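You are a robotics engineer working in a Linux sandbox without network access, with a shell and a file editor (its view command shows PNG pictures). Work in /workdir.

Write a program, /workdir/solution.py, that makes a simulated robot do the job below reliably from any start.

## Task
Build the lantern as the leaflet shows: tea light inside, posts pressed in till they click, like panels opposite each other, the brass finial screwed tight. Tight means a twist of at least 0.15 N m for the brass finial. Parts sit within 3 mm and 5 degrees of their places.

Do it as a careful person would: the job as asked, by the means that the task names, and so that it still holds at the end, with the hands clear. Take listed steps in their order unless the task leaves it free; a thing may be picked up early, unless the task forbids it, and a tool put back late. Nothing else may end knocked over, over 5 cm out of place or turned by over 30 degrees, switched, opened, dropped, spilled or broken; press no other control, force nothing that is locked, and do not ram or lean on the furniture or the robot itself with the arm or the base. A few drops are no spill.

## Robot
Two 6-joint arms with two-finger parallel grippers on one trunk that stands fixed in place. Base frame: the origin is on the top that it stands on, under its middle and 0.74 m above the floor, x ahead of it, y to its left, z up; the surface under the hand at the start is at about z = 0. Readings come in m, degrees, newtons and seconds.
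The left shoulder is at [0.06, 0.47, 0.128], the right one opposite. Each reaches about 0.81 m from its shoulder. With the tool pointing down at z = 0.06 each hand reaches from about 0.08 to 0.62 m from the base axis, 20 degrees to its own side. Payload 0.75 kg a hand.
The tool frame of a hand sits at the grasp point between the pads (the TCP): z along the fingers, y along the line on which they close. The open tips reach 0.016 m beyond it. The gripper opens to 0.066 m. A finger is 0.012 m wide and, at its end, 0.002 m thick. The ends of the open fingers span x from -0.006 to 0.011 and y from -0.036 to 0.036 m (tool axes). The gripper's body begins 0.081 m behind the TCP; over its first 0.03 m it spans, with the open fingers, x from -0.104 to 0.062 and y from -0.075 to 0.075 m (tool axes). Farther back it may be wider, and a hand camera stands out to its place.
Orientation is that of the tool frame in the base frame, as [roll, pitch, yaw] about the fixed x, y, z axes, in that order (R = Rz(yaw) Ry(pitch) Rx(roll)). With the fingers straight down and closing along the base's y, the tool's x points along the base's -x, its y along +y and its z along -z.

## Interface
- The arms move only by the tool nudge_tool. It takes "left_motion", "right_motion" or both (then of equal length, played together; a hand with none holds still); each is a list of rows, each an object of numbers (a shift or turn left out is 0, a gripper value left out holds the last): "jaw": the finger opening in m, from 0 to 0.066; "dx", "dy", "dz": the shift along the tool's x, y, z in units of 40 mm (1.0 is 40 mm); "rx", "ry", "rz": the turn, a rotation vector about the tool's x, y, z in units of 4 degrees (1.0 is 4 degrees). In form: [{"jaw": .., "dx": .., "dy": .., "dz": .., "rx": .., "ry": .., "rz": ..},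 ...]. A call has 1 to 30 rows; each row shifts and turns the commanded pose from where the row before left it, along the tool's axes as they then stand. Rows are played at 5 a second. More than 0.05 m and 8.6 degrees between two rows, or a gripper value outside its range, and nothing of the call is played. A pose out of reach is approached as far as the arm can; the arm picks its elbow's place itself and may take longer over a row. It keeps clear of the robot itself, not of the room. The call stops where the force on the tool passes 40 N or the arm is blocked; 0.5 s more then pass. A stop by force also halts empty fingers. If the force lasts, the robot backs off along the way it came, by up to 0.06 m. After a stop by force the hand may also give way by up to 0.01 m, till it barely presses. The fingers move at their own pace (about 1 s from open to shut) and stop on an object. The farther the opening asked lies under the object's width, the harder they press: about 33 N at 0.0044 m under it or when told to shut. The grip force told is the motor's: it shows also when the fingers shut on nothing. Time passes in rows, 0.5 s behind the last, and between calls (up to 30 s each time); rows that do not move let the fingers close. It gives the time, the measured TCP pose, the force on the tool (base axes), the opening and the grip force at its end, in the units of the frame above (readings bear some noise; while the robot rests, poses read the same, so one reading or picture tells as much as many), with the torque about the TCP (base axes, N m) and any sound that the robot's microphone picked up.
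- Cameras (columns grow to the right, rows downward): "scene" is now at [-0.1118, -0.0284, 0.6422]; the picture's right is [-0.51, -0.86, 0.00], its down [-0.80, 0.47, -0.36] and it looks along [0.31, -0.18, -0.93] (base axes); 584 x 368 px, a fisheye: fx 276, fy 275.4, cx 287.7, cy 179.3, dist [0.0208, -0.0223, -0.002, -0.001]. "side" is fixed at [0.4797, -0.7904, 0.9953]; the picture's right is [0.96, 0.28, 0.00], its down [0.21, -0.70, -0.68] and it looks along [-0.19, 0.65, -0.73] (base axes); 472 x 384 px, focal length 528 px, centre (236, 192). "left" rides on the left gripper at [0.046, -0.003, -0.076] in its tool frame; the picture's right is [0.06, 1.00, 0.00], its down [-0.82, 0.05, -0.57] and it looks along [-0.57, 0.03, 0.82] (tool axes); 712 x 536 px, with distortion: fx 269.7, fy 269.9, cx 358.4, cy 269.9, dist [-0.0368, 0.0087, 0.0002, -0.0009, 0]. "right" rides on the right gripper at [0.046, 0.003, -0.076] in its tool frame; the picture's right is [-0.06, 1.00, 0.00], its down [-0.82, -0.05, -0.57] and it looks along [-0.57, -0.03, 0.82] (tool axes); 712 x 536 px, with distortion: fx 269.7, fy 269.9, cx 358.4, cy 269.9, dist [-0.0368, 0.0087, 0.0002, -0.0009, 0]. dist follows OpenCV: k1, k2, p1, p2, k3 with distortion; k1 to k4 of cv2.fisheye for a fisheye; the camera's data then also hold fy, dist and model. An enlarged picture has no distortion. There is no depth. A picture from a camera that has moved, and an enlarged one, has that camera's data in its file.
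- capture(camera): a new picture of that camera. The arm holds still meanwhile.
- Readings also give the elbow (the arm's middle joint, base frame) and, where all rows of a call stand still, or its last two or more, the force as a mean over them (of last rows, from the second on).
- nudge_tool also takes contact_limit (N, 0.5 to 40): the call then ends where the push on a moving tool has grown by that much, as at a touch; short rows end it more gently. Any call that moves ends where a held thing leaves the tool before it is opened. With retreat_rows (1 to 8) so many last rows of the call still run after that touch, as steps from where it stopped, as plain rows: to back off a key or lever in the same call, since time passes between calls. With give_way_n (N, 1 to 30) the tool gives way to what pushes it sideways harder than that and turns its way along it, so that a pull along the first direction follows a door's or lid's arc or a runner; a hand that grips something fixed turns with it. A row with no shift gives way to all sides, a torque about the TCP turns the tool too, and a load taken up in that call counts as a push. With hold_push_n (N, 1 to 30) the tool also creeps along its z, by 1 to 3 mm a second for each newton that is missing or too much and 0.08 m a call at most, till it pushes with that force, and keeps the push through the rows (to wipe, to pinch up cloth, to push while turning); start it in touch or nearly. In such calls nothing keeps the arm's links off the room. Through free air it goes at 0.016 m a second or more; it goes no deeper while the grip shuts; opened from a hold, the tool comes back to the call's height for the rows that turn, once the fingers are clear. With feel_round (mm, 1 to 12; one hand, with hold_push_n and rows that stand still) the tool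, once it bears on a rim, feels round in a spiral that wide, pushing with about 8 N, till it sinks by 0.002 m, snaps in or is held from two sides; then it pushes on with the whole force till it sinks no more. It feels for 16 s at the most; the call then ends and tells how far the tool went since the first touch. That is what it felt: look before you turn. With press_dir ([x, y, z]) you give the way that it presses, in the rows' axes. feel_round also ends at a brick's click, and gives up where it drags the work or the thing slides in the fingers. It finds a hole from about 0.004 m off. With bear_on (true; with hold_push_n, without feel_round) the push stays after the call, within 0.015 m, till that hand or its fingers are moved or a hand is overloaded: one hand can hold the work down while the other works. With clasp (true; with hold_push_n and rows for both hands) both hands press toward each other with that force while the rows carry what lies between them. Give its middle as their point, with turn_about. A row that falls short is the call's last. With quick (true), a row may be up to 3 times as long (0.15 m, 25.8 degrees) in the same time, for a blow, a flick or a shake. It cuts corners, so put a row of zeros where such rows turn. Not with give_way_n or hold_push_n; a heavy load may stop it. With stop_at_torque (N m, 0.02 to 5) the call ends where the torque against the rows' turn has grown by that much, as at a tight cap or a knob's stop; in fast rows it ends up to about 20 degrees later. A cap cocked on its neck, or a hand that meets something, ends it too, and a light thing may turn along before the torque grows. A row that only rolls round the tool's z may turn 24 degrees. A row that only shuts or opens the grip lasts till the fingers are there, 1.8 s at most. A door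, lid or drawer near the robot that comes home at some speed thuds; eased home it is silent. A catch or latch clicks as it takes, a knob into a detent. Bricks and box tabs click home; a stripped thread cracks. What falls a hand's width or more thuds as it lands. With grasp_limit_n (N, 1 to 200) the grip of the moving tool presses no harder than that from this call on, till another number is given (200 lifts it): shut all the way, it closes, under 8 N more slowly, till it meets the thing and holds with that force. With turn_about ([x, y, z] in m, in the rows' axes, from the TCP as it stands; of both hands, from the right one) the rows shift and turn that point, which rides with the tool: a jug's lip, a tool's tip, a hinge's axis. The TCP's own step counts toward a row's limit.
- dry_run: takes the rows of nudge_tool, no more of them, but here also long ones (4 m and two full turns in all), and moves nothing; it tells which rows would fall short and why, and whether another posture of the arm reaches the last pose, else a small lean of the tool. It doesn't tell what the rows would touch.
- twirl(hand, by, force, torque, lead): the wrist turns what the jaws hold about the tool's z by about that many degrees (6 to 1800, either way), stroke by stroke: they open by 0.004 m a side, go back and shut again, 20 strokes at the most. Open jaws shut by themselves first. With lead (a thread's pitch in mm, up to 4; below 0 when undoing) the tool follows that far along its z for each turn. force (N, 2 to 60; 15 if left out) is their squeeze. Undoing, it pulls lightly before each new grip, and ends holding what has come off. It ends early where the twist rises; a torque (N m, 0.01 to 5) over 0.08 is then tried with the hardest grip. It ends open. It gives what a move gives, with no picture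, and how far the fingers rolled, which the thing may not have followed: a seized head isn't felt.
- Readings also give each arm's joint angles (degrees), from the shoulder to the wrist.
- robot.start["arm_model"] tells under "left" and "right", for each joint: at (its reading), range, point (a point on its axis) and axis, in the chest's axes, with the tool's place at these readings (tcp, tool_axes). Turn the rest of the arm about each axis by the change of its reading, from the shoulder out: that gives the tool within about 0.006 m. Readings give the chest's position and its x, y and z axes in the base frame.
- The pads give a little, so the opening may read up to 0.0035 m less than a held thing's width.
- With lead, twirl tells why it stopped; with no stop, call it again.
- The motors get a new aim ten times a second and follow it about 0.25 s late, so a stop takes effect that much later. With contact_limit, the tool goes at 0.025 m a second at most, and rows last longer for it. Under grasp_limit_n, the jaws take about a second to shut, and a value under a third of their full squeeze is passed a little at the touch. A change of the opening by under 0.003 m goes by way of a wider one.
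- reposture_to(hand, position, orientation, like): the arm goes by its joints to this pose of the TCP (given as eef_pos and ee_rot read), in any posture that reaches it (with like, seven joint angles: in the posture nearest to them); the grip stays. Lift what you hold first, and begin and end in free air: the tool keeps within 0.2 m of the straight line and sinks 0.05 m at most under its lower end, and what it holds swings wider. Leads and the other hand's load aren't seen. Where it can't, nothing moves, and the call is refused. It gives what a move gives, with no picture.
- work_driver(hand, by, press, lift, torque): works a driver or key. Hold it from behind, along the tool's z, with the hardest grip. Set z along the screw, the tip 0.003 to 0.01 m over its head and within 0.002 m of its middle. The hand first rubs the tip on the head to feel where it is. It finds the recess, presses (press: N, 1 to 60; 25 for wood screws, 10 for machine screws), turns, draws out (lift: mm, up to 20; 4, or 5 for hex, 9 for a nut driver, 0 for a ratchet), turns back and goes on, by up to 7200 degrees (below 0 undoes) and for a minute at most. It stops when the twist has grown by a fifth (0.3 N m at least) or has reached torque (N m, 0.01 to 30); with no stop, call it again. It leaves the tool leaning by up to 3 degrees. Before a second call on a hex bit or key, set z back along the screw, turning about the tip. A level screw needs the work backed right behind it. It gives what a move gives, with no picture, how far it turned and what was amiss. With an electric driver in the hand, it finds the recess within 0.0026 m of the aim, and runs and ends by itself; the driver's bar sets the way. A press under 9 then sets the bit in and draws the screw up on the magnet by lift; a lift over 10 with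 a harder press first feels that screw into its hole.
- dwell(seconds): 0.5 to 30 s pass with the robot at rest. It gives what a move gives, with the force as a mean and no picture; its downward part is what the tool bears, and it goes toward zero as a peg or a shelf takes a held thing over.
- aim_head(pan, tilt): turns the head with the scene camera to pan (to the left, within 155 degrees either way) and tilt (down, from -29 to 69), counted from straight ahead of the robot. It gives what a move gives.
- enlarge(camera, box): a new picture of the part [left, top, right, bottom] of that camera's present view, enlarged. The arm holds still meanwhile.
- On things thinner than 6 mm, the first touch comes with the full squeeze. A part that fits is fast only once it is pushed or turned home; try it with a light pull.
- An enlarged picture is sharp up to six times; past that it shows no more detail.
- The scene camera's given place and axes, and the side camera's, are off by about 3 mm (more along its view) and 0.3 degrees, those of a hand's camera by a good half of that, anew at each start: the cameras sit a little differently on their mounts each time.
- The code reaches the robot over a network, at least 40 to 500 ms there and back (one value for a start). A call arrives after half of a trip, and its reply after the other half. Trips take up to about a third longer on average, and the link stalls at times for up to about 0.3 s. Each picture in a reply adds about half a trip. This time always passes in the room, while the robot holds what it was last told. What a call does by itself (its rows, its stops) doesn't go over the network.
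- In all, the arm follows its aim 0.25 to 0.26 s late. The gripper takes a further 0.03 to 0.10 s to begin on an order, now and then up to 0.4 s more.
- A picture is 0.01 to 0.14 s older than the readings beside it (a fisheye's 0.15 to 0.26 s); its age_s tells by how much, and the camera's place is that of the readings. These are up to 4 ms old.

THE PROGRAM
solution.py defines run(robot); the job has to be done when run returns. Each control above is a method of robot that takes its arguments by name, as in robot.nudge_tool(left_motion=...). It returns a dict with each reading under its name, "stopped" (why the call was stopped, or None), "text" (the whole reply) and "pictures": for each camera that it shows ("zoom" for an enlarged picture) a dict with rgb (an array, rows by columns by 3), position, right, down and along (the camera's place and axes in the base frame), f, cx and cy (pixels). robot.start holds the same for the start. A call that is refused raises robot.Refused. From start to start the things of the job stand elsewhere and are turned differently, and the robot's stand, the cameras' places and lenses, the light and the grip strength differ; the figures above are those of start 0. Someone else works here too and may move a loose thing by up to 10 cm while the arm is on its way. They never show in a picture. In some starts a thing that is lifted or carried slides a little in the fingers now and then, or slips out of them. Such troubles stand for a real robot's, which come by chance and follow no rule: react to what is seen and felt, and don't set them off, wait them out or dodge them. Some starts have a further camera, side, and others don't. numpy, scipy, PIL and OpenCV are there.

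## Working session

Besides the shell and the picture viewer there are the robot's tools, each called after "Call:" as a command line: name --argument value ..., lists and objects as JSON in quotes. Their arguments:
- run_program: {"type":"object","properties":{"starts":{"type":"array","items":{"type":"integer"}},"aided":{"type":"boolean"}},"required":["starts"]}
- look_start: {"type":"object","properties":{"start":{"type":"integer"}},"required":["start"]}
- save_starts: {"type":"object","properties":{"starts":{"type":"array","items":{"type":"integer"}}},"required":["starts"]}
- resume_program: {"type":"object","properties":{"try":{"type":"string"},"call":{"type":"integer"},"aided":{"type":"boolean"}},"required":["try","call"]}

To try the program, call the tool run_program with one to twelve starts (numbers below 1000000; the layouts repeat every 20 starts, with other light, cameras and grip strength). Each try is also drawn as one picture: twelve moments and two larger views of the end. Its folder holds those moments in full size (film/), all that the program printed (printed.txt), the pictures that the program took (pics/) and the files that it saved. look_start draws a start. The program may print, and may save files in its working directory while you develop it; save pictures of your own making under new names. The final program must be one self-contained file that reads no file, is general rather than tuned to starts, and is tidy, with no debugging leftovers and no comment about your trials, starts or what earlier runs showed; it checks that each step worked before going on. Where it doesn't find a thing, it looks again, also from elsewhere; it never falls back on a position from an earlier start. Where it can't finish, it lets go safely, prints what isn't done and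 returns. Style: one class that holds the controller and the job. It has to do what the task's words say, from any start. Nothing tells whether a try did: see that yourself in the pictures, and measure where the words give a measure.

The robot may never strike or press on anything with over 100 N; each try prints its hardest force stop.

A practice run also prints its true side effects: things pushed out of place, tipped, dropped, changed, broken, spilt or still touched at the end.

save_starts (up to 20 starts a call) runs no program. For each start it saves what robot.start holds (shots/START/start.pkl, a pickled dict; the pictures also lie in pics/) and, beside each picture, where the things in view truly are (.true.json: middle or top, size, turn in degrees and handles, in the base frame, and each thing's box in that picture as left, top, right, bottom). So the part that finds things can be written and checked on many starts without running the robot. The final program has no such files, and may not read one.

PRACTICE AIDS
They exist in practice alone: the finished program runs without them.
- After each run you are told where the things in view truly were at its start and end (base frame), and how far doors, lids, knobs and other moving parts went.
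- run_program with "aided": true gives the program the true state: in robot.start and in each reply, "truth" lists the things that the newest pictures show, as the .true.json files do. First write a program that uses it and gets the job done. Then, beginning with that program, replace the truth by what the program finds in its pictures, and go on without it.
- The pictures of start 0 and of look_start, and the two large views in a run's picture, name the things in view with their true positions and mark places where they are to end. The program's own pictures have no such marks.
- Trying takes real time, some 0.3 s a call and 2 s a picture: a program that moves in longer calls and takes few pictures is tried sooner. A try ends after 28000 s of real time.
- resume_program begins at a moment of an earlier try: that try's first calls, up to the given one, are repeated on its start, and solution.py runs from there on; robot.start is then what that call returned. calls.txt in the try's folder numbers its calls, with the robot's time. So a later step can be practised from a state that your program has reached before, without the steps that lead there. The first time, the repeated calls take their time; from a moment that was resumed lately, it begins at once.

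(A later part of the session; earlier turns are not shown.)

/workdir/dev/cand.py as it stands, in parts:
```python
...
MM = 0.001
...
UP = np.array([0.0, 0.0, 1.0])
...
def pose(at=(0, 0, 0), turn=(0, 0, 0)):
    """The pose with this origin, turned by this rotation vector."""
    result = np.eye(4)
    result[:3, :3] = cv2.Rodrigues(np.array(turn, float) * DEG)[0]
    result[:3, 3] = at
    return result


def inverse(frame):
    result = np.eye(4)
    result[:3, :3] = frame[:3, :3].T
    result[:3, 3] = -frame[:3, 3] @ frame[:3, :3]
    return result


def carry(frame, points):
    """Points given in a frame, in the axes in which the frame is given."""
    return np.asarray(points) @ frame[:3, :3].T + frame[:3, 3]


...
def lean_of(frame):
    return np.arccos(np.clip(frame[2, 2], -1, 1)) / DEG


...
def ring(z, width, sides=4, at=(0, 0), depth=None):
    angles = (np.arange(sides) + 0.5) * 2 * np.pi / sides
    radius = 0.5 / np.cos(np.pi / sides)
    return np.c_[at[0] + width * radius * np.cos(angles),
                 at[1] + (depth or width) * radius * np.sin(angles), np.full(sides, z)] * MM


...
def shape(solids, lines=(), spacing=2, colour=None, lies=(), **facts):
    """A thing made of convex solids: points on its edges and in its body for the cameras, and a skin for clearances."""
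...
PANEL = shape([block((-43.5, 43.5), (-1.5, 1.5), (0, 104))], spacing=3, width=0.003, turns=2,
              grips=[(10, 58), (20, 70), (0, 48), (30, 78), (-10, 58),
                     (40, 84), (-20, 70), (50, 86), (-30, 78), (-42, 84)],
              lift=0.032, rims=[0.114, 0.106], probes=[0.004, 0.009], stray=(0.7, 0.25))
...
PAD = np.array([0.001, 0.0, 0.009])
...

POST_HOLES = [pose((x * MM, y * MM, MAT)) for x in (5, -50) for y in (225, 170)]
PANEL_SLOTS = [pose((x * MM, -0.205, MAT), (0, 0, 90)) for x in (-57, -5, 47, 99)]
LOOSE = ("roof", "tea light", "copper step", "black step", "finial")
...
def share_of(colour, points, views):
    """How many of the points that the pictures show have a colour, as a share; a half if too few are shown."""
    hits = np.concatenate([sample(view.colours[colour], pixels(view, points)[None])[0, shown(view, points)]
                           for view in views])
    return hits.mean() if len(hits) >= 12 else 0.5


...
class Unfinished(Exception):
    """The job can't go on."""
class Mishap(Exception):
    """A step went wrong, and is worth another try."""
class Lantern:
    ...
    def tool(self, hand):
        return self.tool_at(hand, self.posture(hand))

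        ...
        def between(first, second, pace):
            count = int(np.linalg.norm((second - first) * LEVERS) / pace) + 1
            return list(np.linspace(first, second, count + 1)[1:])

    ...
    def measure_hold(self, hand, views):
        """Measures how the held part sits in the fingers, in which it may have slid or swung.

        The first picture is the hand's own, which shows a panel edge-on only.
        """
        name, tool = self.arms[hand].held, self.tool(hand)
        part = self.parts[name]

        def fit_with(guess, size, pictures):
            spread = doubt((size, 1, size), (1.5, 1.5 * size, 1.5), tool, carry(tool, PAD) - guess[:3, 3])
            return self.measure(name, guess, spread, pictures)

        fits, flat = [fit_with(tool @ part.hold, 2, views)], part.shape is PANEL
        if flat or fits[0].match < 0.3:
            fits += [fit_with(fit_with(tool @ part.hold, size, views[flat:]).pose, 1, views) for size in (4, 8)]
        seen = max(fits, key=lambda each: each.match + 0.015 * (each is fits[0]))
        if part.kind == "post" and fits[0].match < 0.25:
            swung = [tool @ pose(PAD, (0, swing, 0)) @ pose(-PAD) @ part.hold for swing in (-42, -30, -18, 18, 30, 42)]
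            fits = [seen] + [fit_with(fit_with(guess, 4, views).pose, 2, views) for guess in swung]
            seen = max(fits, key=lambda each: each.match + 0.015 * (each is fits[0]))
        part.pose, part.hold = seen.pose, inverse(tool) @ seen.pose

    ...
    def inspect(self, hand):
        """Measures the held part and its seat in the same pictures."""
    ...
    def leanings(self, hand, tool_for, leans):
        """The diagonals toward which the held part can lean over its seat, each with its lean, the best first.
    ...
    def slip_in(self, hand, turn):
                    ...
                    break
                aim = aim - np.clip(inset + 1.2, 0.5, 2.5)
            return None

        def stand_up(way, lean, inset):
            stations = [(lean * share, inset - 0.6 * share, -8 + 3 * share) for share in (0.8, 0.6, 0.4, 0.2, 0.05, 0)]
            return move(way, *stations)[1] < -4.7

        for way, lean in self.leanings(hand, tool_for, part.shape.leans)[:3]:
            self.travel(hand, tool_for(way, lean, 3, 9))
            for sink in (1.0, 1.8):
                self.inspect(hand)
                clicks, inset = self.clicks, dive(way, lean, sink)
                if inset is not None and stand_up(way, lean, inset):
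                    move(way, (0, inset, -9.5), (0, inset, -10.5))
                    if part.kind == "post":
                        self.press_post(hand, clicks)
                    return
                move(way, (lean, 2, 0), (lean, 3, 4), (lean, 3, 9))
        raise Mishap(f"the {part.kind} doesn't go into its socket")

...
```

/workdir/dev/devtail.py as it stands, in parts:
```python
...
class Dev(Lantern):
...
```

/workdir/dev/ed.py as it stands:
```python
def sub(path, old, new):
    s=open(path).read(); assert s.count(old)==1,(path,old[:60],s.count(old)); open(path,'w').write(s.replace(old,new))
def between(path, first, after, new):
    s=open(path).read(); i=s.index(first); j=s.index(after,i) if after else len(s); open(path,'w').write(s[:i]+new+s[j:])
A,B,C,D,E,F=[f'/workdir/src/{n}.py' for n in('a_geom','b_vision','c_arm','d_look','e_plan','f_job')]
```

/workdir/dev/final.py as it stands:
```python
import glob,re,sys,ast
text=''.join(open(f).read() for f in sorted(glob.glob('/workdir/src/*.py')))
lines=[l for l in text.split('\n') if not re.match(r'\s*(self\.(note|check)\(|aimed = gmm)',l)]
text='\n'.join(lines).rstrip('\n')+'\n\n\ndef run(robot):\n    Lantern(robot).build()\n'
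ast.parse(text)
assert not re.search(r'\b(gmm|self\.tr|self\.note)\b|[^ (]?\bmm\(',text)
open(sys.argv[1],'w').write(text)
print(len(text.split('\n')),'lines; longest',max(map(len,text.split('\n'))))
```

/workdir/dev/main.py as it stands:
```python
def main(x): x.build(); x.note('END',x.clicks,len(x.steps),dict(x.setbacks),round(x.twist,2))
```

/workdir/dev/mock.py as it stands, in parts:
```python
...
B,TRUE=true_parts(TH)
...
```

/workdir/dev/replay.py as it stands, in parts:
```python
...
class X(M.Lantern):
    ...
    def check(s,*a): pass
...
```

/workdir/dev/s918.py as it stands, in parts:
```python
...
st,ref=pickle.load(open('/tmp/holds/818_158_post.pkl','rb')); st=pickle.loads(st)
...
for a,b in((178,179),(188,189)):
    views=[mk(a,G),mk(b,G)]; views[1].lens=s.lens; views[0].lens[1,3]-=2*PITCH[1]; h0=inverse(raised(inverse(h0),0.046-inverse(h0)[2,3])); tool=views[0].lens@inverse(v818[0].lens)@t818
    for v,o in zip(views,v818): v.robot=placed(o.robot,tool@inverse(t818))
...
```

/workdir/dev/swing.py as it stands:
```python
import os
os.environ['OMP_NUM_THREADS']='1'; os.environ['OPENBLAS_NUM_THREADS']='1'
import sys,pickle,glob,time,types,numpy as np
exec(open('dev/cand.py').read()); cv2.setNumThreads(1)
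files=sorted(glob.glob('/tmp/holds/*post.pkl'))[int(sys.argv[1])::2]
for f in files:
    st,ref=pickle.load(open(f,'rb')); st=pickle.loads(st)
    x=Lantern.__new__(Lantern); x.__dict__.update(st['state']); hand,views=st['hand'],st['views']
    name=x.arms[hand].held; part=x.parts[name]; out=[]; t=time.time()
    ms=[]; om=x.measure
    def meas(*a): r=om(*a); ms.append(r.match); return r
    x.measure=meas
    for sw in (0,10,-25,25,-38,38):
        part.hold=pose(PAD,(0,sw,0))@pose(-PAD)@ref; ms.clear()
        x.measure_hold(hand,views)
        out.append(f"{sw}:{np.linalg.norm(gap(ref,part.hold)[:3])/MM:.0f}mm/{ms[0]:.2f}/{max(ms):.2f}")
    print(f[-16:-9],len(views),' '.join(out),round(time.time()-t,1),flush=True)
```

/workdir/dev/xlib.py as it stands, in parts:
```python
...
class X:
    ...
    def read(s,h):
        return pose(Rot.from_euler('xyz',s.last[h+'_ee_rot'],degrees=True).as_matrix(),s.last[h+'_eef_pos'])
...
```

View /workdir/out/s918b.png

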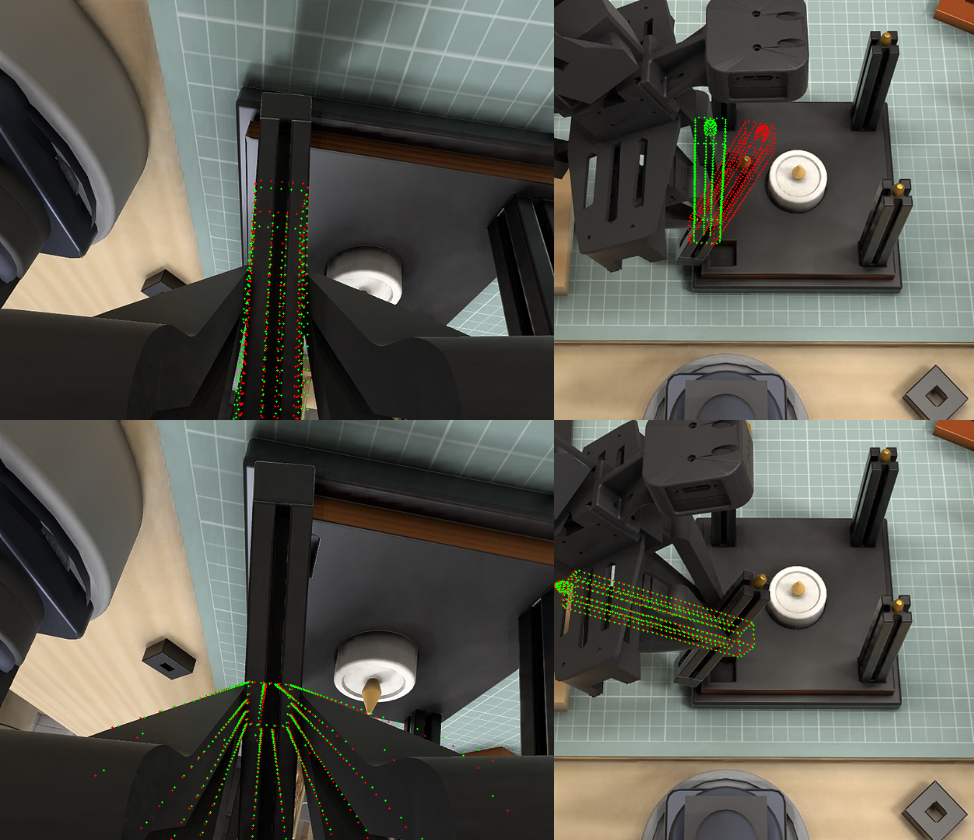

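```bash
cd /workdir; python3 - <<'E'
exec(open('/workdir/dev/ed.py').read())
sub(F,'(-42, -30, -18, 18, 30, 42)','(-30, -18, 18, 30, 42)')
sub(F,'''        The first picture is the hand's own, which shows a panel edge-on only.
''','''        The first picture is the hand's own, which shows a panel edge-on only.  A post may have swung far.
''')
s=open(F).read(); i=s.index('for way, lean in self.leanings(hand, tool_for, part.shape.leans)'); print(s[i-10:i+900])
sub(F,'''            for sink in (1.0, 1.8):
                self.inspect(hand)
''','''            for sink in (1.0, 1.8):
                hold = part.hold
                self.inspect(hand)
                if part.kind == "post" and lean_of(inverse(hold) @ part.hold) > 10:
                    raise Mishap("the post has swung in the fingers")
''')
E
python3 dev/final.py dev/cand.py; diff dev/final_v3.py dev/cand.py; sed -i 's/0.046-inverse/0.064-inverse/' dev/s918.py; timeout 30 python3 dev/s918.py | grep -E "tool|old"; cat dev/mock.py; cat dev/build.sh; sed -n '842,880p;981,994p' dev/cand.py
```

```text
        for way, lean in self.leanings(hand, tool_for, part.shape.leans)[:3]:
            self.travel(hand, tool_for(way, lean, 3, 9))
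            for sink in (1.0, 1.8):
                self.inspect(hand)
                clicks, inset = self.clicks, dive(way, lean, sink)
                if inset is not None and stand_up(way, lean, inset):
                    move(way, (0, inset, -9.5), (0, inset, -10.5))
                    if part.kind == "post":
                        self.press_post(hand, clicks)
                    return
                move(way, (lean, 2, 0), (lean, 3, 4), (lean, 3, 9))
        raise Mishap(f"the {part.kind} doesn't go into its socket")

    def press_post(self, hand, clicks):
        for force in (4, 7, 10, 14, 18, 24):
            if self.clicks > clicks or self.height(hand, self.seat()) < -0.005:
                break
            self.bear_down(hand, (force - 1.5, for
2012 lines; longest 120
1411c1411
<         The first picture is the hand's own, which shows a panel edge-on only.
---
>         The first picture is the hand's own, which shows a panel edge-on only.  A post may have swung far.
1423a1424,1427
>         if part.kind == "post" and fits[0].match < 0.25:
>             swung = [tool @ pose(PAD, (0, swing, 0)) @ pose(-PAD) @ part.hold for swing in (-30, -18, 18, 30, 42)]
>             fits = [seen] + [fit_with(fit_with(guess, 4, views).pose, 2, views) for guess in swung]
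>             seen = max(fits, key=lambda each: each.match + 0.015 * (each is fits[0]))
1677a1682
>                 hold = part.hold
1678a1684,1685
>                 if part.kind == "post" and lean_of(inverse(hold) @ part.hold) > 10:
>                     raise Mishap("the post has swung in the fingers")
left post 1 818 tool [ -41.    44.2  103.1 -172.6   11.4   92.5] post [-48.7  50.2  40.1   9.8   6.8   0.9] grip [  0.    2.8  64.  180.   20.   90. ]
tool [ -39.8   61.   106.9 -171.1   27.3   94.1] nominal post [-48.5  49.8  44.4  -7.6   7.9  -0. ]
old [-46.7  66.2  44.4  16.7   7.3  -0.2]
tool [ -42.6   69.6  107.1 -168.1   38.5   97.1] nominal post [-52.4  46.   48.3 -19.1   9.3  -0.4]
old [-51.8  75.   44.3  21.9   9.4  -0.9]
"""Kinematic smoke test: python3 dev/mock.py START [fault] (uses solution.py with perfect senses)"""
import sys,os,pickle,json,glob
exec(open('/workdir/solution.py').read())
s=int(sys.argv[1]); FAULT=float(sys.argv[2]) if len(sys.argv)>2 else 0; d=pickle.load(open(f'/workdir/shots/{s}/start.pkl','rb'))
TH=[t for f in glob.glob(f'/workdir/shots/{s}/pics/*.true.json') for t in json.load(open(f))['things']]
B,TRUE=true_parts(TH)
if lean_of(TRUE['finial'])>45: TRUE['finial']=resting(SHAPES['finial'],carry(TRUE['finial'],UP*0.018)+[0.0099,0,0],{7:184,16:171}[s],116)
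for i,n in enumerate(('tree panel 1','sunburst panel 1','tree panel 2','sunburst panel 2')): TRUE[f'panel {i+1}']=TRUE.pop(n)
os.makedirs(f'/tmp/mock/{s}',exist_ok=True); os.chdir(f'/tmp/mock/{s}'); open('notes.txt','w')
FRICTION*=0; rng=np.random.default_rng(int(sys.argv[3]) if len(sys.argv)>3 else 0)
class Rob:
    start=d
    class Refused(Exception): pass
    def __init__(s): s.r={k:v for k,v in d.items() if k!='pictures'}; s.T={}; s.held={}; s.spin=0
    def reply(s,stopped=None,**k): s.r['clock']+=1; return dict(s.r,stopped=stopped,text='',pictures={},**k)
    def nudge_tool(s,**kw):
        stopped=None; heard=''
        for h in HANDS:
            T=s.T.get(h,X.read_pose(h)); rows=kw.get(h+'_motion',[]); assert len(rows)<=30
            for row in rows:
                v=np.array([row.get(k,0) for k in('dx','dy','dz','rx','ry','rz')]); assert np.linalg.norm(v[:3])*0.04<0.05 and (np.linalg.norm(v[3:])*4<8.6 or (abs(v[5])*4<24 and not v[:5].any()))
                T=T@pose(v[:3]*0.04,v[3:]*4)
                if 'jaw' in row:
                    assert 0<=row['jaw']<=0.066; s.r[h+'_width']=row['jaw']
                    if h in s.held and row['jaw']>0:
                        n,_=s.held.pop(h); p=TRUE[n]
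                        if n=='finial' and s.spin: TRUE[n]=X.seat()
                        elif 5<lean_of(p)<45: TRUE[n]=resting(SHAPES[n],p[:3,3],yaw_of(p),0)
                    if row['jaw']==0 and len(rows)==1:
                        n=min([n for n in TRUE if n in X.parts and (X.parts[n].seat is None or (n=='finial' and np.linalg.norm((TRUE[n]-X.stand@T)[:3,3])<0.03))] or [None],key=lambda n:n and np.linalg.norm((TRUE[n]-X.stand@T)[:2,3]))
                        if n: s.r[h+'_width']=X.parts[n].shape.width; s.held[h]=(n,inverse(X.stand@T)@TRUE[n])
                if h in s.held:
                    n,H=s.held[h]; TRUE[n]=X.stand@T@H
                if h in s.held and s.held[h][0]=='finial' and list(row)==['rz']:
                    s.spin+=v[5]*4; s.r[h+'_wrist_torque']=[0,0,0.14+np.clip((s.spin-2200)*0.0095,0,0.25)+rng.normal()*0.025]
            if h in s.held and len(rows)>8 and not s.spin and rng.random()<FAULT and 'panel' not in s.held[h][0]:
                n,_=s.held.pop(h); s.r[h+'_width']=0; stopped='slipped'; f=X.parts[n].shape
                TRUE[n]=resting(f,X.free_spots(n,X.fixtures()+X.part_solids([n]))[rng.integers(3)],rng.random()*360,f.lies[0] if f.lies else 0)
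            s.T[h]=T; s.r[h+'_eef_pos']=T[:3,3].tolist(); s.r[h+'_ee_rot']=Rotation.from_matrix(T[:3,:3]).as_euler('xyz',degrees=True).tolist()
        return s.reply(stopped)
    def capture(s,**kw): return s.reply()
class M(Dev):
    def find_board(x): x.stand=pose(-B)
    def look(x,camera,target,span):
        if camera!='scene': x.arms[camera].sightings.append(0)
        return SimpleNamespace(camera=camera,located=True,lens=np.eye(4))
    def measure(x,name,guess,spread,views):
        c=x.parts[name].shape.middle; ok=np.linalg.norm(carry(guess,c)-carry(TRUE[name],c))<0.012
        g=guess.copy()
        if ok and name!='base': g[:3,3]=TRUE[name][:3,3]
        return SimpleNamespace(pose=g,match=0.4*ok,points=300,share=0.9*ok,there=ok)
    def search(x,name,views): return SimpleNamespace(pose=TRUE[name].copy(),match=0.4,points=300,share=0.9,there=True)
    def sort_panels(x,views): x.parts['panel 2'].kind=x.parts['panel 4'].kind='sunburst panel'
    def check(x,tag): pass
    def note(x,*a):
        Dev.note(x,*a)
        if a[0]=='FORCED': TRUE['roof']=pose((0.004,0.005,0.009))@TRUE['roof']
    def press_corner(x,*a): Dev.press_corner(x,*a); x.clicks=min(4,x.clicks+1)
    def bear_down(x,h,forces=(0,),drive=0,point=PAD): Dev.bear_down(x,h,[0]*len(forces),drive,point)
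X=M(Rob()); main(X); print(s,'calls',Dev.count,'left',len(X.steps),'real',round(time.time()-Dev.t0),dict(X.setbacks))
#!/bin/sh
cd /workdir; cat src/*.py dev/dv.py dev/truth.py dev/devtail.py "$@" > solution.py; python3 -m py_compile solution.py
    def line(self, hand, start, goal, pace):
        """Postures along a straight line of the tool, so far apart, ending gently."""
        step = gap(start, goal)
        count = int(max(np.linalg.norm(step[:3]), 0.2 * np.linalg.norm(step[3:])) / pace) + 1
        shares = [*np.arange(1, count) / count, *([1 - 0.3 / count] if count > 1 else []), 1]
        return [self.posture_for(hand, moved(start, step * share)) for share in shares]

    def glide(self, hand, goal, pace=0.012, **options):
        self.follow(hand, self.line(hand, self.tool(hand), goal, pace), **options)

    def approach(self, hand, goal, back, point=PAD, short=0.0, slack=1.2 * MM, tries=4):
        """Comes to a pose, or a share short of it, from some way back and with every joint sliding.

        That can be repeated closely, so it is done again until a point of the tool arrives where it should.
        """
        end = self.posture_for(hand, goal)
        run = end - self.posture_for(hand, pose(back) @ goal)
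        run = np.copysign(np.maximum(abs(run), 0.25 * DEG), run)
        path = [end - run * (short + share * (1 - short)) for share in (1, 1, 0.65, 0.35, 0.15, 0)]
        for _ in range(tries):
            self.follow(hand, path, gain=0.55)
            miss = carry(self.tool(hand), point) - carry(self.tool_at(hand, path[-1]), point)
            if np.linalg.norm(miss * [1, 1, 0.7]) < slack:
                return True
        return False

    def bear_down(self, hand, forces=(0,), drive=0, point=PAD):
        """Aims where the arm is, but for these forces in turn, straight down at a point of the tool.

        Only the shoulder is helped over its friction (drive: 1 down, -1 up), so that nothing pushes sideways.
        """
        arm, joints = self.arms[hand], self.posture(hand)
        frames = self.links(hand, joints)
        levers = [np.cross(frame[:3, :3] @ axis, carry(frames[7], point) - frame[:3, 3])[2]
                  for frame, axis in zip(frames[1:], JOINT_AXES)]
        arm.planned, arm.way = joints, np.eye(6)[1] * drive
        self.follow(hand, [joints] * len(forces), gain=0, push=-np.outer(forces, levers) / STIFFNESS)

    def roll(self, hand, angle, pace, **options):
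    def travel(self, hand, goal, jaw=None, direct=False):
        for care in (1, 0.4, 0.1):
            path = self.route(hand, goal, jaw or 0, care)
            if path:
                self.follow(hand, path, jaw)
                if abs(self.joints(hand, self.arms[hand].aim) - self.posture(hand)).max() > 2.7 * DEG:
                    self.reckon_aim(hand)
                    self.glide(hand, goal)
                return
        if direct:
            raise Mishap(f"the {hand} arm finds no clear way")
        self.travel(hand, raised(self.parking(hand), 0.06), direct=True)
        self.travel(hand, goal, jaw, True)
```

View /workdir/out/s918b.png

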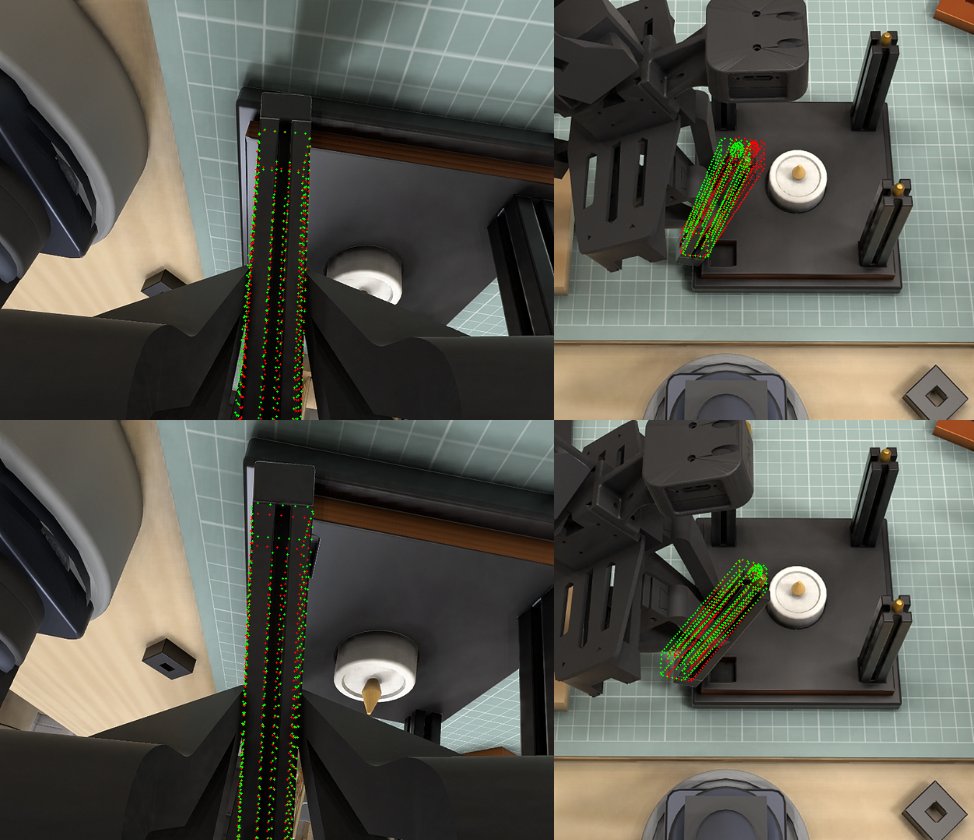

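```bash
cd /workdir; python3 - <<'E'
exec(open('/workdir/dev/ed.py').read())
between(F,'        if part.kind == "post" and fits[0].match < 0.25:','        part.pose, part.hold = seen.pose','''        if part.kind == "post" and fits[0].match < 0.3:
            guesses = [tool @ pose(PAD, (0, swing, 0)) @ pose(-PAD) @ part.hold @ pose(UP * -slide)
                       for swing in (-30, -16, 0, 16, 30, 42) for slide in (0, 0.012)]
            fits = [seen] + [fit_with(fit_with(guess, 4, views).pose, 2, views) for guess in guesses]
            seen = max(fits, key=lambda each: each.match + 0.015 * (each is fits[0]))
''')
sub(F,'A post may have swung far.','A post may have gone far.')
sub(F,"edge-on only.  A post may have gone far.","edge-on only.  A post's long edges fit\n        in many poses, so it is sought from several.")
E
python3 dev/final.py dev/cand.py
python3 - <<'E'
s=open('/workdir/dev/swing.py').read()
s=s.replace("exec(open('dev/cand.py')","exec(open(sys.argv[2])").replace("[int(sys.argv[1])::2]","[int(sys.argv[1])::int(sys.argv[3])]")
s=s.replace("for sw in (0,10,-25,25,-38,38)","for sw,sl in ((0,0),(0,7),(0,11),(0,16),(-24,13))").replace("@pose(-PAD)@ref;","@pose(-PAD)@ref@pose(UP*sl*MM);").replace('{sw}:','{sw},{sl}:')
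open('/workdir/dev/swing.py','w').write(s)
E
(timeout 30 python3 dev/s918.py | grep -E "tool|old" & timeout 25 python3 dev/swing.py 0 dev/final_v3.py 2; wait); echo NEW; (timeout 100 python3 dev/swing.py 0 dev/cand.py 2 & timeout 100 python3 dev/swing.py 1 dev/cand.py 2; wait)
```

```text
2014 lines; longest 120
803_056 3 0,0:0mm/0.31/0.31 0,7:9mm/0.30/0.31 0,11:0mm/0.30/0.31 0,16:12mm/0.28/0.29 -24,13:6mm/0.16/0.30 2.9
803_106 3 0,0:0mm/0.31/0.31 0,7:0mm/0.28/0.32 0,11:0mm/0.27/0.32 0,16:16mm/0.26/0.26 -24,13:24mm/0.23/0.24 2.7
818_084 3 0,0:0mm/0.31/0.31 0,7:3mm/0.31/0.31 0,11:1mm/0.30/0.31 0,16:1mm/0.29/0.31 -24,13:13mm/0.18/0.30 2.7
818_136 3 0,0:0mm/0.27/0.27 0,7:8mm/0.25/0.26 0,11:11mm/0.26/0.26 0,16:16mm/0.25/0.26 -24,13:10mm/0.17/0.26 3.0
left post 1 818 tool [ -41.    44.2  103.1 -172.6   11.4   92.5] post [-48.7  50.2  40.1   9.8   6.8   0.9] grip [  0.    2.8  64.  180.   20.   90. ]
tool [ -39.8   61.   106.9 -171.1   27.3   94.1] nominal post [-48.5  49.8  44.4  -7.6   7.9  -0. ]
old [-48.6  70.9  30.   16.9   7.4  -0.3]
tool [ -42.6   69.6  107.1 -168.1   38.5   97.1] nominal post [-52.4  46.   48.3 -19.1   9.3  -0.4]
old [-53.9  80.4  30.8  21.9   9.3  -0.8]
821_060 3 0,0:1mm/0.31/0.31 0,7:2mm/0.28/0.31 0,11:1mm/0.29/0.31 0,16:16mm/0.28/0.29 -24,13:14mm/0.18/0.28 2.0
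821_110 3 0,0:0mm/0.29/0.29 0,7:0mm/0.27/0.29 0,11:0mm/0.26/0.29 0,16:16mm/0.25/0.26 -24,13:20mm/0.19/0.25 2.3
836_082 3 0,0:0mm/0.32/0.32 0,7:6mm/0.30/0.30 0,11:0mm/0.29/0.32 0,16:16mm/0.29/0.29 -24,13:11mm/0.20/0.29 1.6
836_155 3 0,0:0mm/0.33/0.33 0,7:0mm/0.30/0.33 0,11:0mm/0.28/0.33 0,16:17mm/0.28/0.29 -24,13:17mm/0.20/0.23 1.9
NEW
803_056 3 0,0:0mm/0.31/0.31 0,7:9mm/0.30/0.31 0,11:0mm/0.30/0.31 0,16:0mm/0.28/0.31 -24,13:6mm/0.16/0.31 11.2
803_079 3 0,0:1mm/0.27/0.27 0,7:1mm/0.25/0.27 0,11:1mm/0.25/0.27 0,16:1mm/0.25/0.27 -24,13:1mm/0.18/0.27 13.5
803_106 3 0,0:0mm/0.31/0.31 0,7:0mm/0.28/0.32 0,11:0mm/0.27/0.32 0,16:0mm/0.26/0.32 -24,13:0mm/0.23/0.32 10.7
803_131 3 0,0:0mm/0.27/0.27 0,7:1mm/0.24/0.27 0,11:0mm/0.23/0.27 0,16:2mm/0.23/0.27 -24,13:0mm/0.17/0.27 12.7
818_084 3 0,0:0mm/0.31/0.31 0,7:3mm/0.31/0.31 0,11:1mm/0.30/0.31 0,16:1mm/0.29/0.32 -24,13:0mm/0.18/0.31 8.7
818_110 3 0,0:0mm/0.26/0.26 0,7:10mm/0.24/0.24 0,11:11mm/0.24/0.24 0,16:0mm/0.23/0.25 -24,13:11mm/0.16/0.24 13.6
818_136 3 0,0:0mm/0.27/0.27 0,7:0mm/0.25/0.27 0,11:11mm/0.26/0.27 0,16:16mm/0.25/0.27 -24,13:10mm/0.17/0.27 13.1
818_158 3 0,0:0mm/0.28/0.29 0,7:7mm/0.28/0.28 0,11:11mm/0.28/0.29 0,16:16mm/0.28/0.29 -24,13:9mm/0.15/0.29 9.4
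821_084 3 0,0:0mm/0.33/0.33 0,7:7mm/0.33/0.33 0,11:11mm/0.33/0.33 0,16:16mm/0.32/0.32 -24,13:11mm/0.18/0.34 1.9
821_060 3 0,0:1mm/0.31/0.31 0,7:2mm/0.28/0.31 0,11:1mm/0.29/0.31 0,16:2mm/0.28/0.31 -24,13:2mm/0.18/0.31 10.9
821_134 3 0,0:0mm/0.30/0.30 0,7:7mm/0.29/0.30 0,11:1mm/0.28/0.30 0,16:2mm/0.28/0.30 -24,13:1mm/0.13/0.30 7.3
821_110 3 0,0:0mm/0.29/0.29 0,7:0mm/0.27/0.29 0,11:0mm/0.26/0.29 0,16:1mm/0.25/0.29 -24,13:0mm/0.19/0.29 12.9
836_107 3 0,0:0mm/0.27/0.28 0,7:1mm/0.26/0.28 0,11:11mm/0.27/0.28 0,16:16mm/0.26/0.27 -24,13:0mm/0.18/0.28 13.0
836_082 3 0,0:0mm/0.32/0.32 0,7:6mm/0.30/0.30 0,11:0mm/0.29/0.32 0,16:0mm/0.29/0.32 -24,13:0mm/0.20/0.32 8.5
836_178 3 0,0:1mm/0.25/0.26 0,7:1mm/0.23/0.26 0,11:1mm/0.23/0.27 0,16:0mm/0.22/0.26 -24,13:1mm/0.15/0.26 13.4
836_155 3 0,0:0mm/0.33/0.33 0,7:0mm/0.30/0.33 0,11:0mm/0.28/0.33 0,16:0mm/0.28/0.33 -24,13:0mm/0.20/0.33 11.0
```

View /workdir/out/s918b.png

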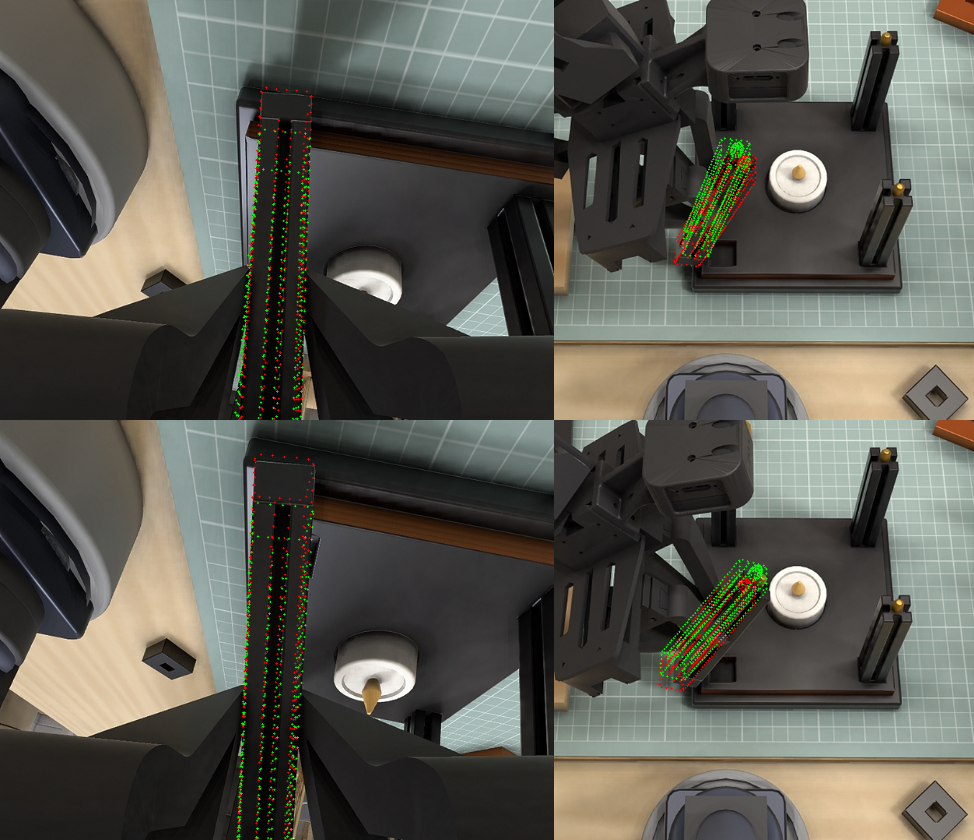

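```bash
cd /workdir; grep -n "^POST_HOLES" src/*.py; python3 - <<'E'
exec(open('/workdir/dev/ed.py').read())
between(F,'        fits, flat = [fit_with(tool @ part.hold, 2, views)]','        part.pose, part.hold = seen.pose','''        def merit(seen):
            peg = share_of("brass", carry(seen.pose, PEG), views) if part.kind == "post" else 0
            return seen.match + 0.05 * peg + 0.015 * (seen is fits[0])

        fits, flat = [fit_with(tool @ part.hold, 2, views)], part.shape is PANEL
        if part.kind == "post":
            guesses = [tool @ pose(PAD, (0, swing, 0)) @ pose(-PAD) @ part.hold @ pose(UP * -slide)
                       for swing in (-30, -16, -5, 5, 16, 30, 42) for slide in (0.002, 0.012)]
            fits += [fit_with(fit_with(guess, 4, views).pose, 2, views) for guess in guesses]
        elif flat or fits[0].match < 0.3:
            fits += [fit_with(fit_with(tool @ part.hold, size, views[flat:]).pose, 1, views) for size in (4, 8)]
        seen = max(fits, key=merit)
''')
import glob
for p in glob.glob('/workdir/src/*.py'):
    if '\nPOST_HOLES =' in open(p).read(): sub(p,'\nPOST_HOLES =','\nPEG = np.r_[ring(118, 4, 8), ring(121, 4, 8)]\nPOST_HOLES =')
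s=open('/workdir/dev/swing.py').read()
s=s.replace("((0,0),(0,7),(0,11),(0,16),(-24,13))","((0,0),(0,7),(6,11),(-24,15))").replace('{max(ms):.2f}")','{max(ms):.2f}/{share_of(\'brass\',carry(part.pose,PEG),views):.1f}")').replace(':.0f}mm',':.1f}mm')
open('/workdir/dev/swing.py','w').write(s)
E
python3 dev/final.py dev/cand.py; (timeout 100 python3 dev/swing.py 0 dev/cand.py 2 & timeout 100 python3 dev/swing.py 1 dev/cand.py 2; wait); timeout 30 python3 dev/s918.py | grep -E "^old"
```

```text
src/a_geom.py:285:POST_HOLES = [pose((x * MM, y * MM, MAT)) for x in (5, -50) for y in (225, 170)]
2018 lines; longest 120
803_079 3 0,0:0.7mm/0.27/0.27/0.6 0,7:0.9mm/0.25/0.27/0.7 6,11:0.8mm/0.25/0.27/0.7 -24,15:0.8mm/0.18/0.27/0.7 12.0
803_056 3 0,0:0.3mm/0.31/0.31/0.8 0,7:0.3mm/0.30/0.31/0.8 6,11:0.4mm/0.30/0.31/0.8 -24,15:0.0mm/0.16/0.31/0.8 12.1
803_131 3 0,0:0.1mm/0.27/0.27/1.0 0,7:0.0mm/0.24/0.27/1.0 6,11:0.1mm/0.23/0.27/1.0 -24,15:0.4mm/0.17/0.27/1.0 11.3
803_106 3 0,0:0.2mm/0.31/0.32/0.9 0,7:0.2mm/0.28/0.32/0.9 6,11:0.1mm/0.26/0.32/0.9 -24,15:0.1mm/0.23/0.32/0.9 11.2
818_110 3 0,0:0.2mm/0.26/0.26/1.0 0,7:0.2mm/0.24/0.25/1.0 6,11:3.3mm/0.24/0.24/0.8 -24,15:0.2mm/0.17/0.26/1.0 11.5
818_084 3 0,0:0.1mm/0.31/0.31/0.8 0,7:0.6mm/0.31/0.31/0.8 6,11:0.3mm/0.29/0.31/0.8 -24,15:0.0mm/0.17/0.31/0.8 11.5
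818_158 3 0,0:0.1mm/0.28/0.28/0.5 0,7:7.4mm/0.28/0.28/0.5 6,11:11.0mm/0.28/0.29/0.5 -24,15:12.7mm/0.15/0.28/0.5 8.4
818_136 3 0,0:0.1mm/0.27/0.27/0.5 0,7:0.2mm/0.25/0.27/0.5 6,11:0.2mm/0.25/0.27/0.5 -24,15:0.2mm/0.19/0.27/0.5 10.9
821_084 3 0,0:0.3mm/0.33/0.34/0.5 0,7:6.9mm/0.33/0.34/0.5 6,11:1.1mm/0.30/0.34/0.5 -24,15:0.5mm/0.18/0.34/0.5 7.2
821_060 3 0,0:1.3mm/0.31/0.31/0.8 0,7:2.0mm/0.28/0.31/0.9 6,11:1.6mm/0.29/0.31/0.8 -24,15:1.6mm/0.18/0.31/0.8 11.6
821_134 3 0,0:0.1mm/0.30/0.30/0.5 0,7:7.0mm/0.29/0.30/0.5 6,11:1.6mm/0.26/0.30/0.5 -24,15:0.2mm/0.12/0.30/0.5 8.1
821_110 3 0,0:0.1mm/0.29/0.29/0.9 0,7:0.1mm/0.27/0.29/0.9 6,11:0.3mm/0.25/0.29/0.9 -24,15:0.1mm/0.19/0.29/0.9 11.2
836_107 3 0,0:0.2mm/0.27/0.27/1.0 0,7:1.3mm/0.26/0.27/1.0 6,11:0.4mm/0.26/0.28/1.0 -24,15:0.5mm/0.18/0.28/1.0 11.1
836_082 3 0,0:0.2mm/0.32/0.32/1.0 0,7:0.4mm/0.30/0.32/1.0 6,11:0.4mm/0.29/0.32/1.0 -24,15:0.1mm/0.20/0.32/1.0 11.5
836_178 3 0,0:0.5mm/0.25/0.26/1.0 0,7:1.8mm/0.23/0.25/1.0 6,11:1.6mm/0.23/0.25/1.0 -24,15:0.4mm/0.16/0.26/0.9 11.2
836_155 3 0,0:0.1mm/0.33/0.33/0.9 0,7:0.2mm/0.30/0.33/0.9 6,11:0.1mm/0.28/0.33/0.9 -24,15:0.1mm/0.20/0.34/0.9 11.4
old [-48.6  70.9  30.   16.9   7.4  -0.3]
old [-53.9  80.4  30.8  21.9   9.3  -0.8]
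```

```bash
cd /workdir; rm /tmp/holds/*; sed -i 's/((0,0),(0,7),(6,11),(-24,15))/((0,0),)/' dev/swing.py
(for r in 039_start800 039_start802 040_start805 040_start807 040_start809 041_start831; do timeout 20 python3 dev/replay.py runs/$r 9 12; done >/dev/null &  for r in 040_start810 040_start812 040_start813 040_start815 040_start817 041_start824; do timeout 20 python3 dev/replay.py runs/$r 9 12; done >/dev/null; wait)
(timeout 90 python3 dev/swing.py 0 dev/cand.py 2 & timeout 90 python3 dev/swing.py 1 dev/cand.py 2; wait) | awk '{printf "%s %s; ", $1, substr($3,5)}'; echo
python3 - <<'E'
s=open('/workdir/dev/mock.py').read()
s=s.replace("/workdir/solution.py","/tmp/devbuild.py").replace("    def check(x,tag): pass","""    def check(x,tag): pass
    swung=set()
    def measure_hold(x,h,views):
        n=x.arms[h].held; p=x.parts[n]
        if p.kind=='post' and n not in x.swung:
            x.swung.add(n); H=pose(PAD,(0,24,0))@pose(-PAD)@x.robot.held[h][1]@pose(UP*-0.014); x.robot.held[h]=(n,H); TRUE[n]=x.tool(h)@H
        p.hold=x.robot.held[h][1]; p.pose=x.tool(h)@p.hold
    def fit_next(x,later):
        if len(x.steps)==8: raise Unfinished('posts done')
        Dev.fit_next(x,later)""")
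open('/tmp/mock_swing.py','w').write(s)
E
cat src/*.py dev/dv.py dev/truth.py dev/devtail.py dev/main.py > /tmp/devbuild.py
(timeout 50 python3 /tmp/mock_swing.py 18 2>&1 | grep -v "^Not done" & timeout 50 python3 /tmp/mock_swing.py 3 2>&1 | grep -v "^Not done"; wait); grep -h -E "MISHAP|CRASH|SEATED" /tmp/mock/18/notes.txt /tmp/mock/3/notes.txt | cut -c1-90
```

```text
800_091 0.1mm/0.27/0.27/0.7; 800_067 0.0mm/0.36/0.36/0.9; 800_142 0.0mm/0.28/0.28/1.0; 800_117 1.4mm/0.32/0.32/0.9; 802_120 0.1mm/0.30/0.31/1.0; 802_079 0.9mm/0.31/0.31/0.9; 802_167 0.0mm/0.28/0.28/0.8; 802_143 0.2mm/0.28/0.28/0.9; 805_083 0.4mm/0.27/0.27/1.0; 805_059 0.1mm/0.30/0.30/0.9; 805_132 0.7mm/0.24/0.24/1.0; 805_108 0.2mm/0.32/0.32/0.7; 807_089 0.3mm/0.28/0.28/1.0; 807_063 0.1mm/0.33/0.33/0.7; 807_135 0.1mm/0.30/0.31/0.9; 807_112 0.2mm/0.33/0.33/0.6; 809_113 0.1mm/0.28/0.28/0.8; 809_065 0.1mm/0.32/0.32/0.7; 809_165 0.0mm/0.27/0.29/1.0; 809_138 0.2mm/0.33/0.33/0.8; 810_080 0.1mm/0.28/0.28/1.0; 810_056 0.1mm/0.36/0.36/0.8; 810_127 0.4mm/0.27/0.28/0.9; 810_104 0.0mm/0.36/0.36/0.8; 812_085 0.3mm/0.29/0.29/1.0; 812_059 0.3mm/0.31/0.32/1.0; 812_139 1.2mm/0.27/0.27/1.0; 812_111 0.1mm/0.34/0.34/0.8; 813_110 0.3mm/0.25/0.25/0.9; 813_076 0.9mm/0.33/0.33/0.8; 813_157 0.6mm/0.27/0.27/0.9; 813_134 0.2mm/0.32/0.32/0.8; 815_106 0.2mm/0.25/0.25/1.0; 815_057 0.2mm/0.29/0.29/0.7; 815_181 0.5mm/0.31/0.31/1.0; 815_140 0.2mm/0.31/0.31/0.7; 817_116 0.2mm/0.29/0.29/0.9; 817_092 0.1mm/0.34/0.34/0.9; 817_180 0.3mm/0.28/0.28/0.8; 817_156 0.1mm/0.35/0.35/0.8; 824_108 0.1mm/0.28/0.28/1.0; 824_085 0.7mm/0.32/0.32/0.8; 824_162 1.4mm/0.26/0.26/0.9; 824_138 0.4mm/0.32/0.32/0.8; 831_101 0.1mm/0.26/0.26/0.7; 831_078 0.3mm/0.31/0.31/1.0; 831_149 0.1mm/0.27/0.27/0.9; 831_127 0.2mm/0.27/0.27/0.7; 
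Stopped: posts done.
3 calls 120 left 8 real 4 {'mishaps': 4, ('post 4', 'right', 6): 1, ('post 3', 'right', 0): 1, ('post 2', 'left', 1): 1, ('post 1', 'left', 1): 1}
Stopped: posts done.
18 calls 136 left 8 real 7 {'mishaps': 4, ('post 4', 'right', 6): 1, ('post 3', 'right', 1): 1, ('post 2', 'left', 1): 1, ('post 1', 'left', 1): 1}
[39 39s] SEATED tea light [ 1.9 -1.9 -0.5  0.   0.   0. ] True
[47 47s] MISHAP the post has swung in the fingers
[64 64s] SEATED post 4 [ 1.4  1.4 -0.5  0.   0.   0. ] True
[70 70s] MISHAP the post has swung in the fingers
[87 87s] SEATED post 3 [ 1.4  1.4 -0.5  0.   0.   0. ] True
[95 95s] MISHAP the post has swung in the fingers
[112 112s] SEATED post 2 [ 1.4 -1.4 -0.5  0.   0.   0. ] True
[118 118s] MISHAP the post has swung in the fingers
[135 135s] SEATED post 1 [ 1.4 -1.4 -0.5  0.   0.   0. ] True
[25 25s] SEATED tea light [ 1.9  1.9 -0.5  0.   0.   0. ] True
[31 31s] MISHAP the post has swung in the fingers
[48 48s] SEATED post 4 [ 1.4  1.4 -0.5  0.   0.   0. ] True
[54 54s] MISHAP the post has swung in the fingers
[71 71s] SEATED post 3 [ 1.4  1.4 -0.5  0.   0.   0. ] True
[79 79s] MISHAP the post has swung in the fingers
[96 96s] SEATED post 2 [-1.4 -1.4 -0.5  0.   0.   0. ] True
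[102 102s] MISHAP the post has swung in the fingers
[119 119s] SEATED post 1 [ 1.4 -1.4 -0.5  0.   0.   0. ] True
```

```bash
cd /workdir; python3 dev/final.py solution.py && python3 -m py_compile solution.py && cp solution.py dev/final_v4.py && cp -r src dev/src_bak_1851 && diff dev/final_v3.py solution.py; grep -n -E "open\(|pickle|truth|note\(" solution.py; rm -f /tmp/holds/*
```

```text
2018 lines; longest 120
284a285
> PEG = np.r_[ring(118, 4, 8), ring(121, 4, 8)]
1411c1412,1413
<         The first picture is the hand's own, which shows a panel edge-on only.
---
>         The first picture is the hand's own, which shows a panel edge-on only.  A post's long edges fit
>         in many poses, so it is sought from several.
1419a1422,1425
>         def merit(seen):
>             peg = share_of("brass", carry(seen.pose, PEG), views) if part.kind == "post" else 0
>             return seen.match + 0.05 * peg + 0.015 * (seen is fits[0])
> 
1421c1427,1431
<         if flat or fits[0].match < 0.3:
---
>         if part.kind == "post":
>             guesses = [tool @ pose(PAD, (0, swing, 0)) @ pose(-PAD) @ part.hold @ pose(UP * -slide)
>                        for swing in (-30, -16, -5, 5, 16, 30, 42) for slide in (0.002, 0.012)]
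>             fits += [fit_with(fit_with(guess, 4, views).pose, 2, views) for guess in guesses]
>         elif flat or fits[0].match < 0.3:
1423c1433
<         seen = max(fits, key=lambda each: each.match + 0.015 * (each is fits[0]))
---
>         seen = max(fits, key=merit)
1677a1688
>                 hold = part.hold
1678a1690,1691
>                 if part.kind == "post" and lean_of(inverse(hold) @ part.hold) > 10:
>                     raise Mishap("the post has swung in the fingers")
```

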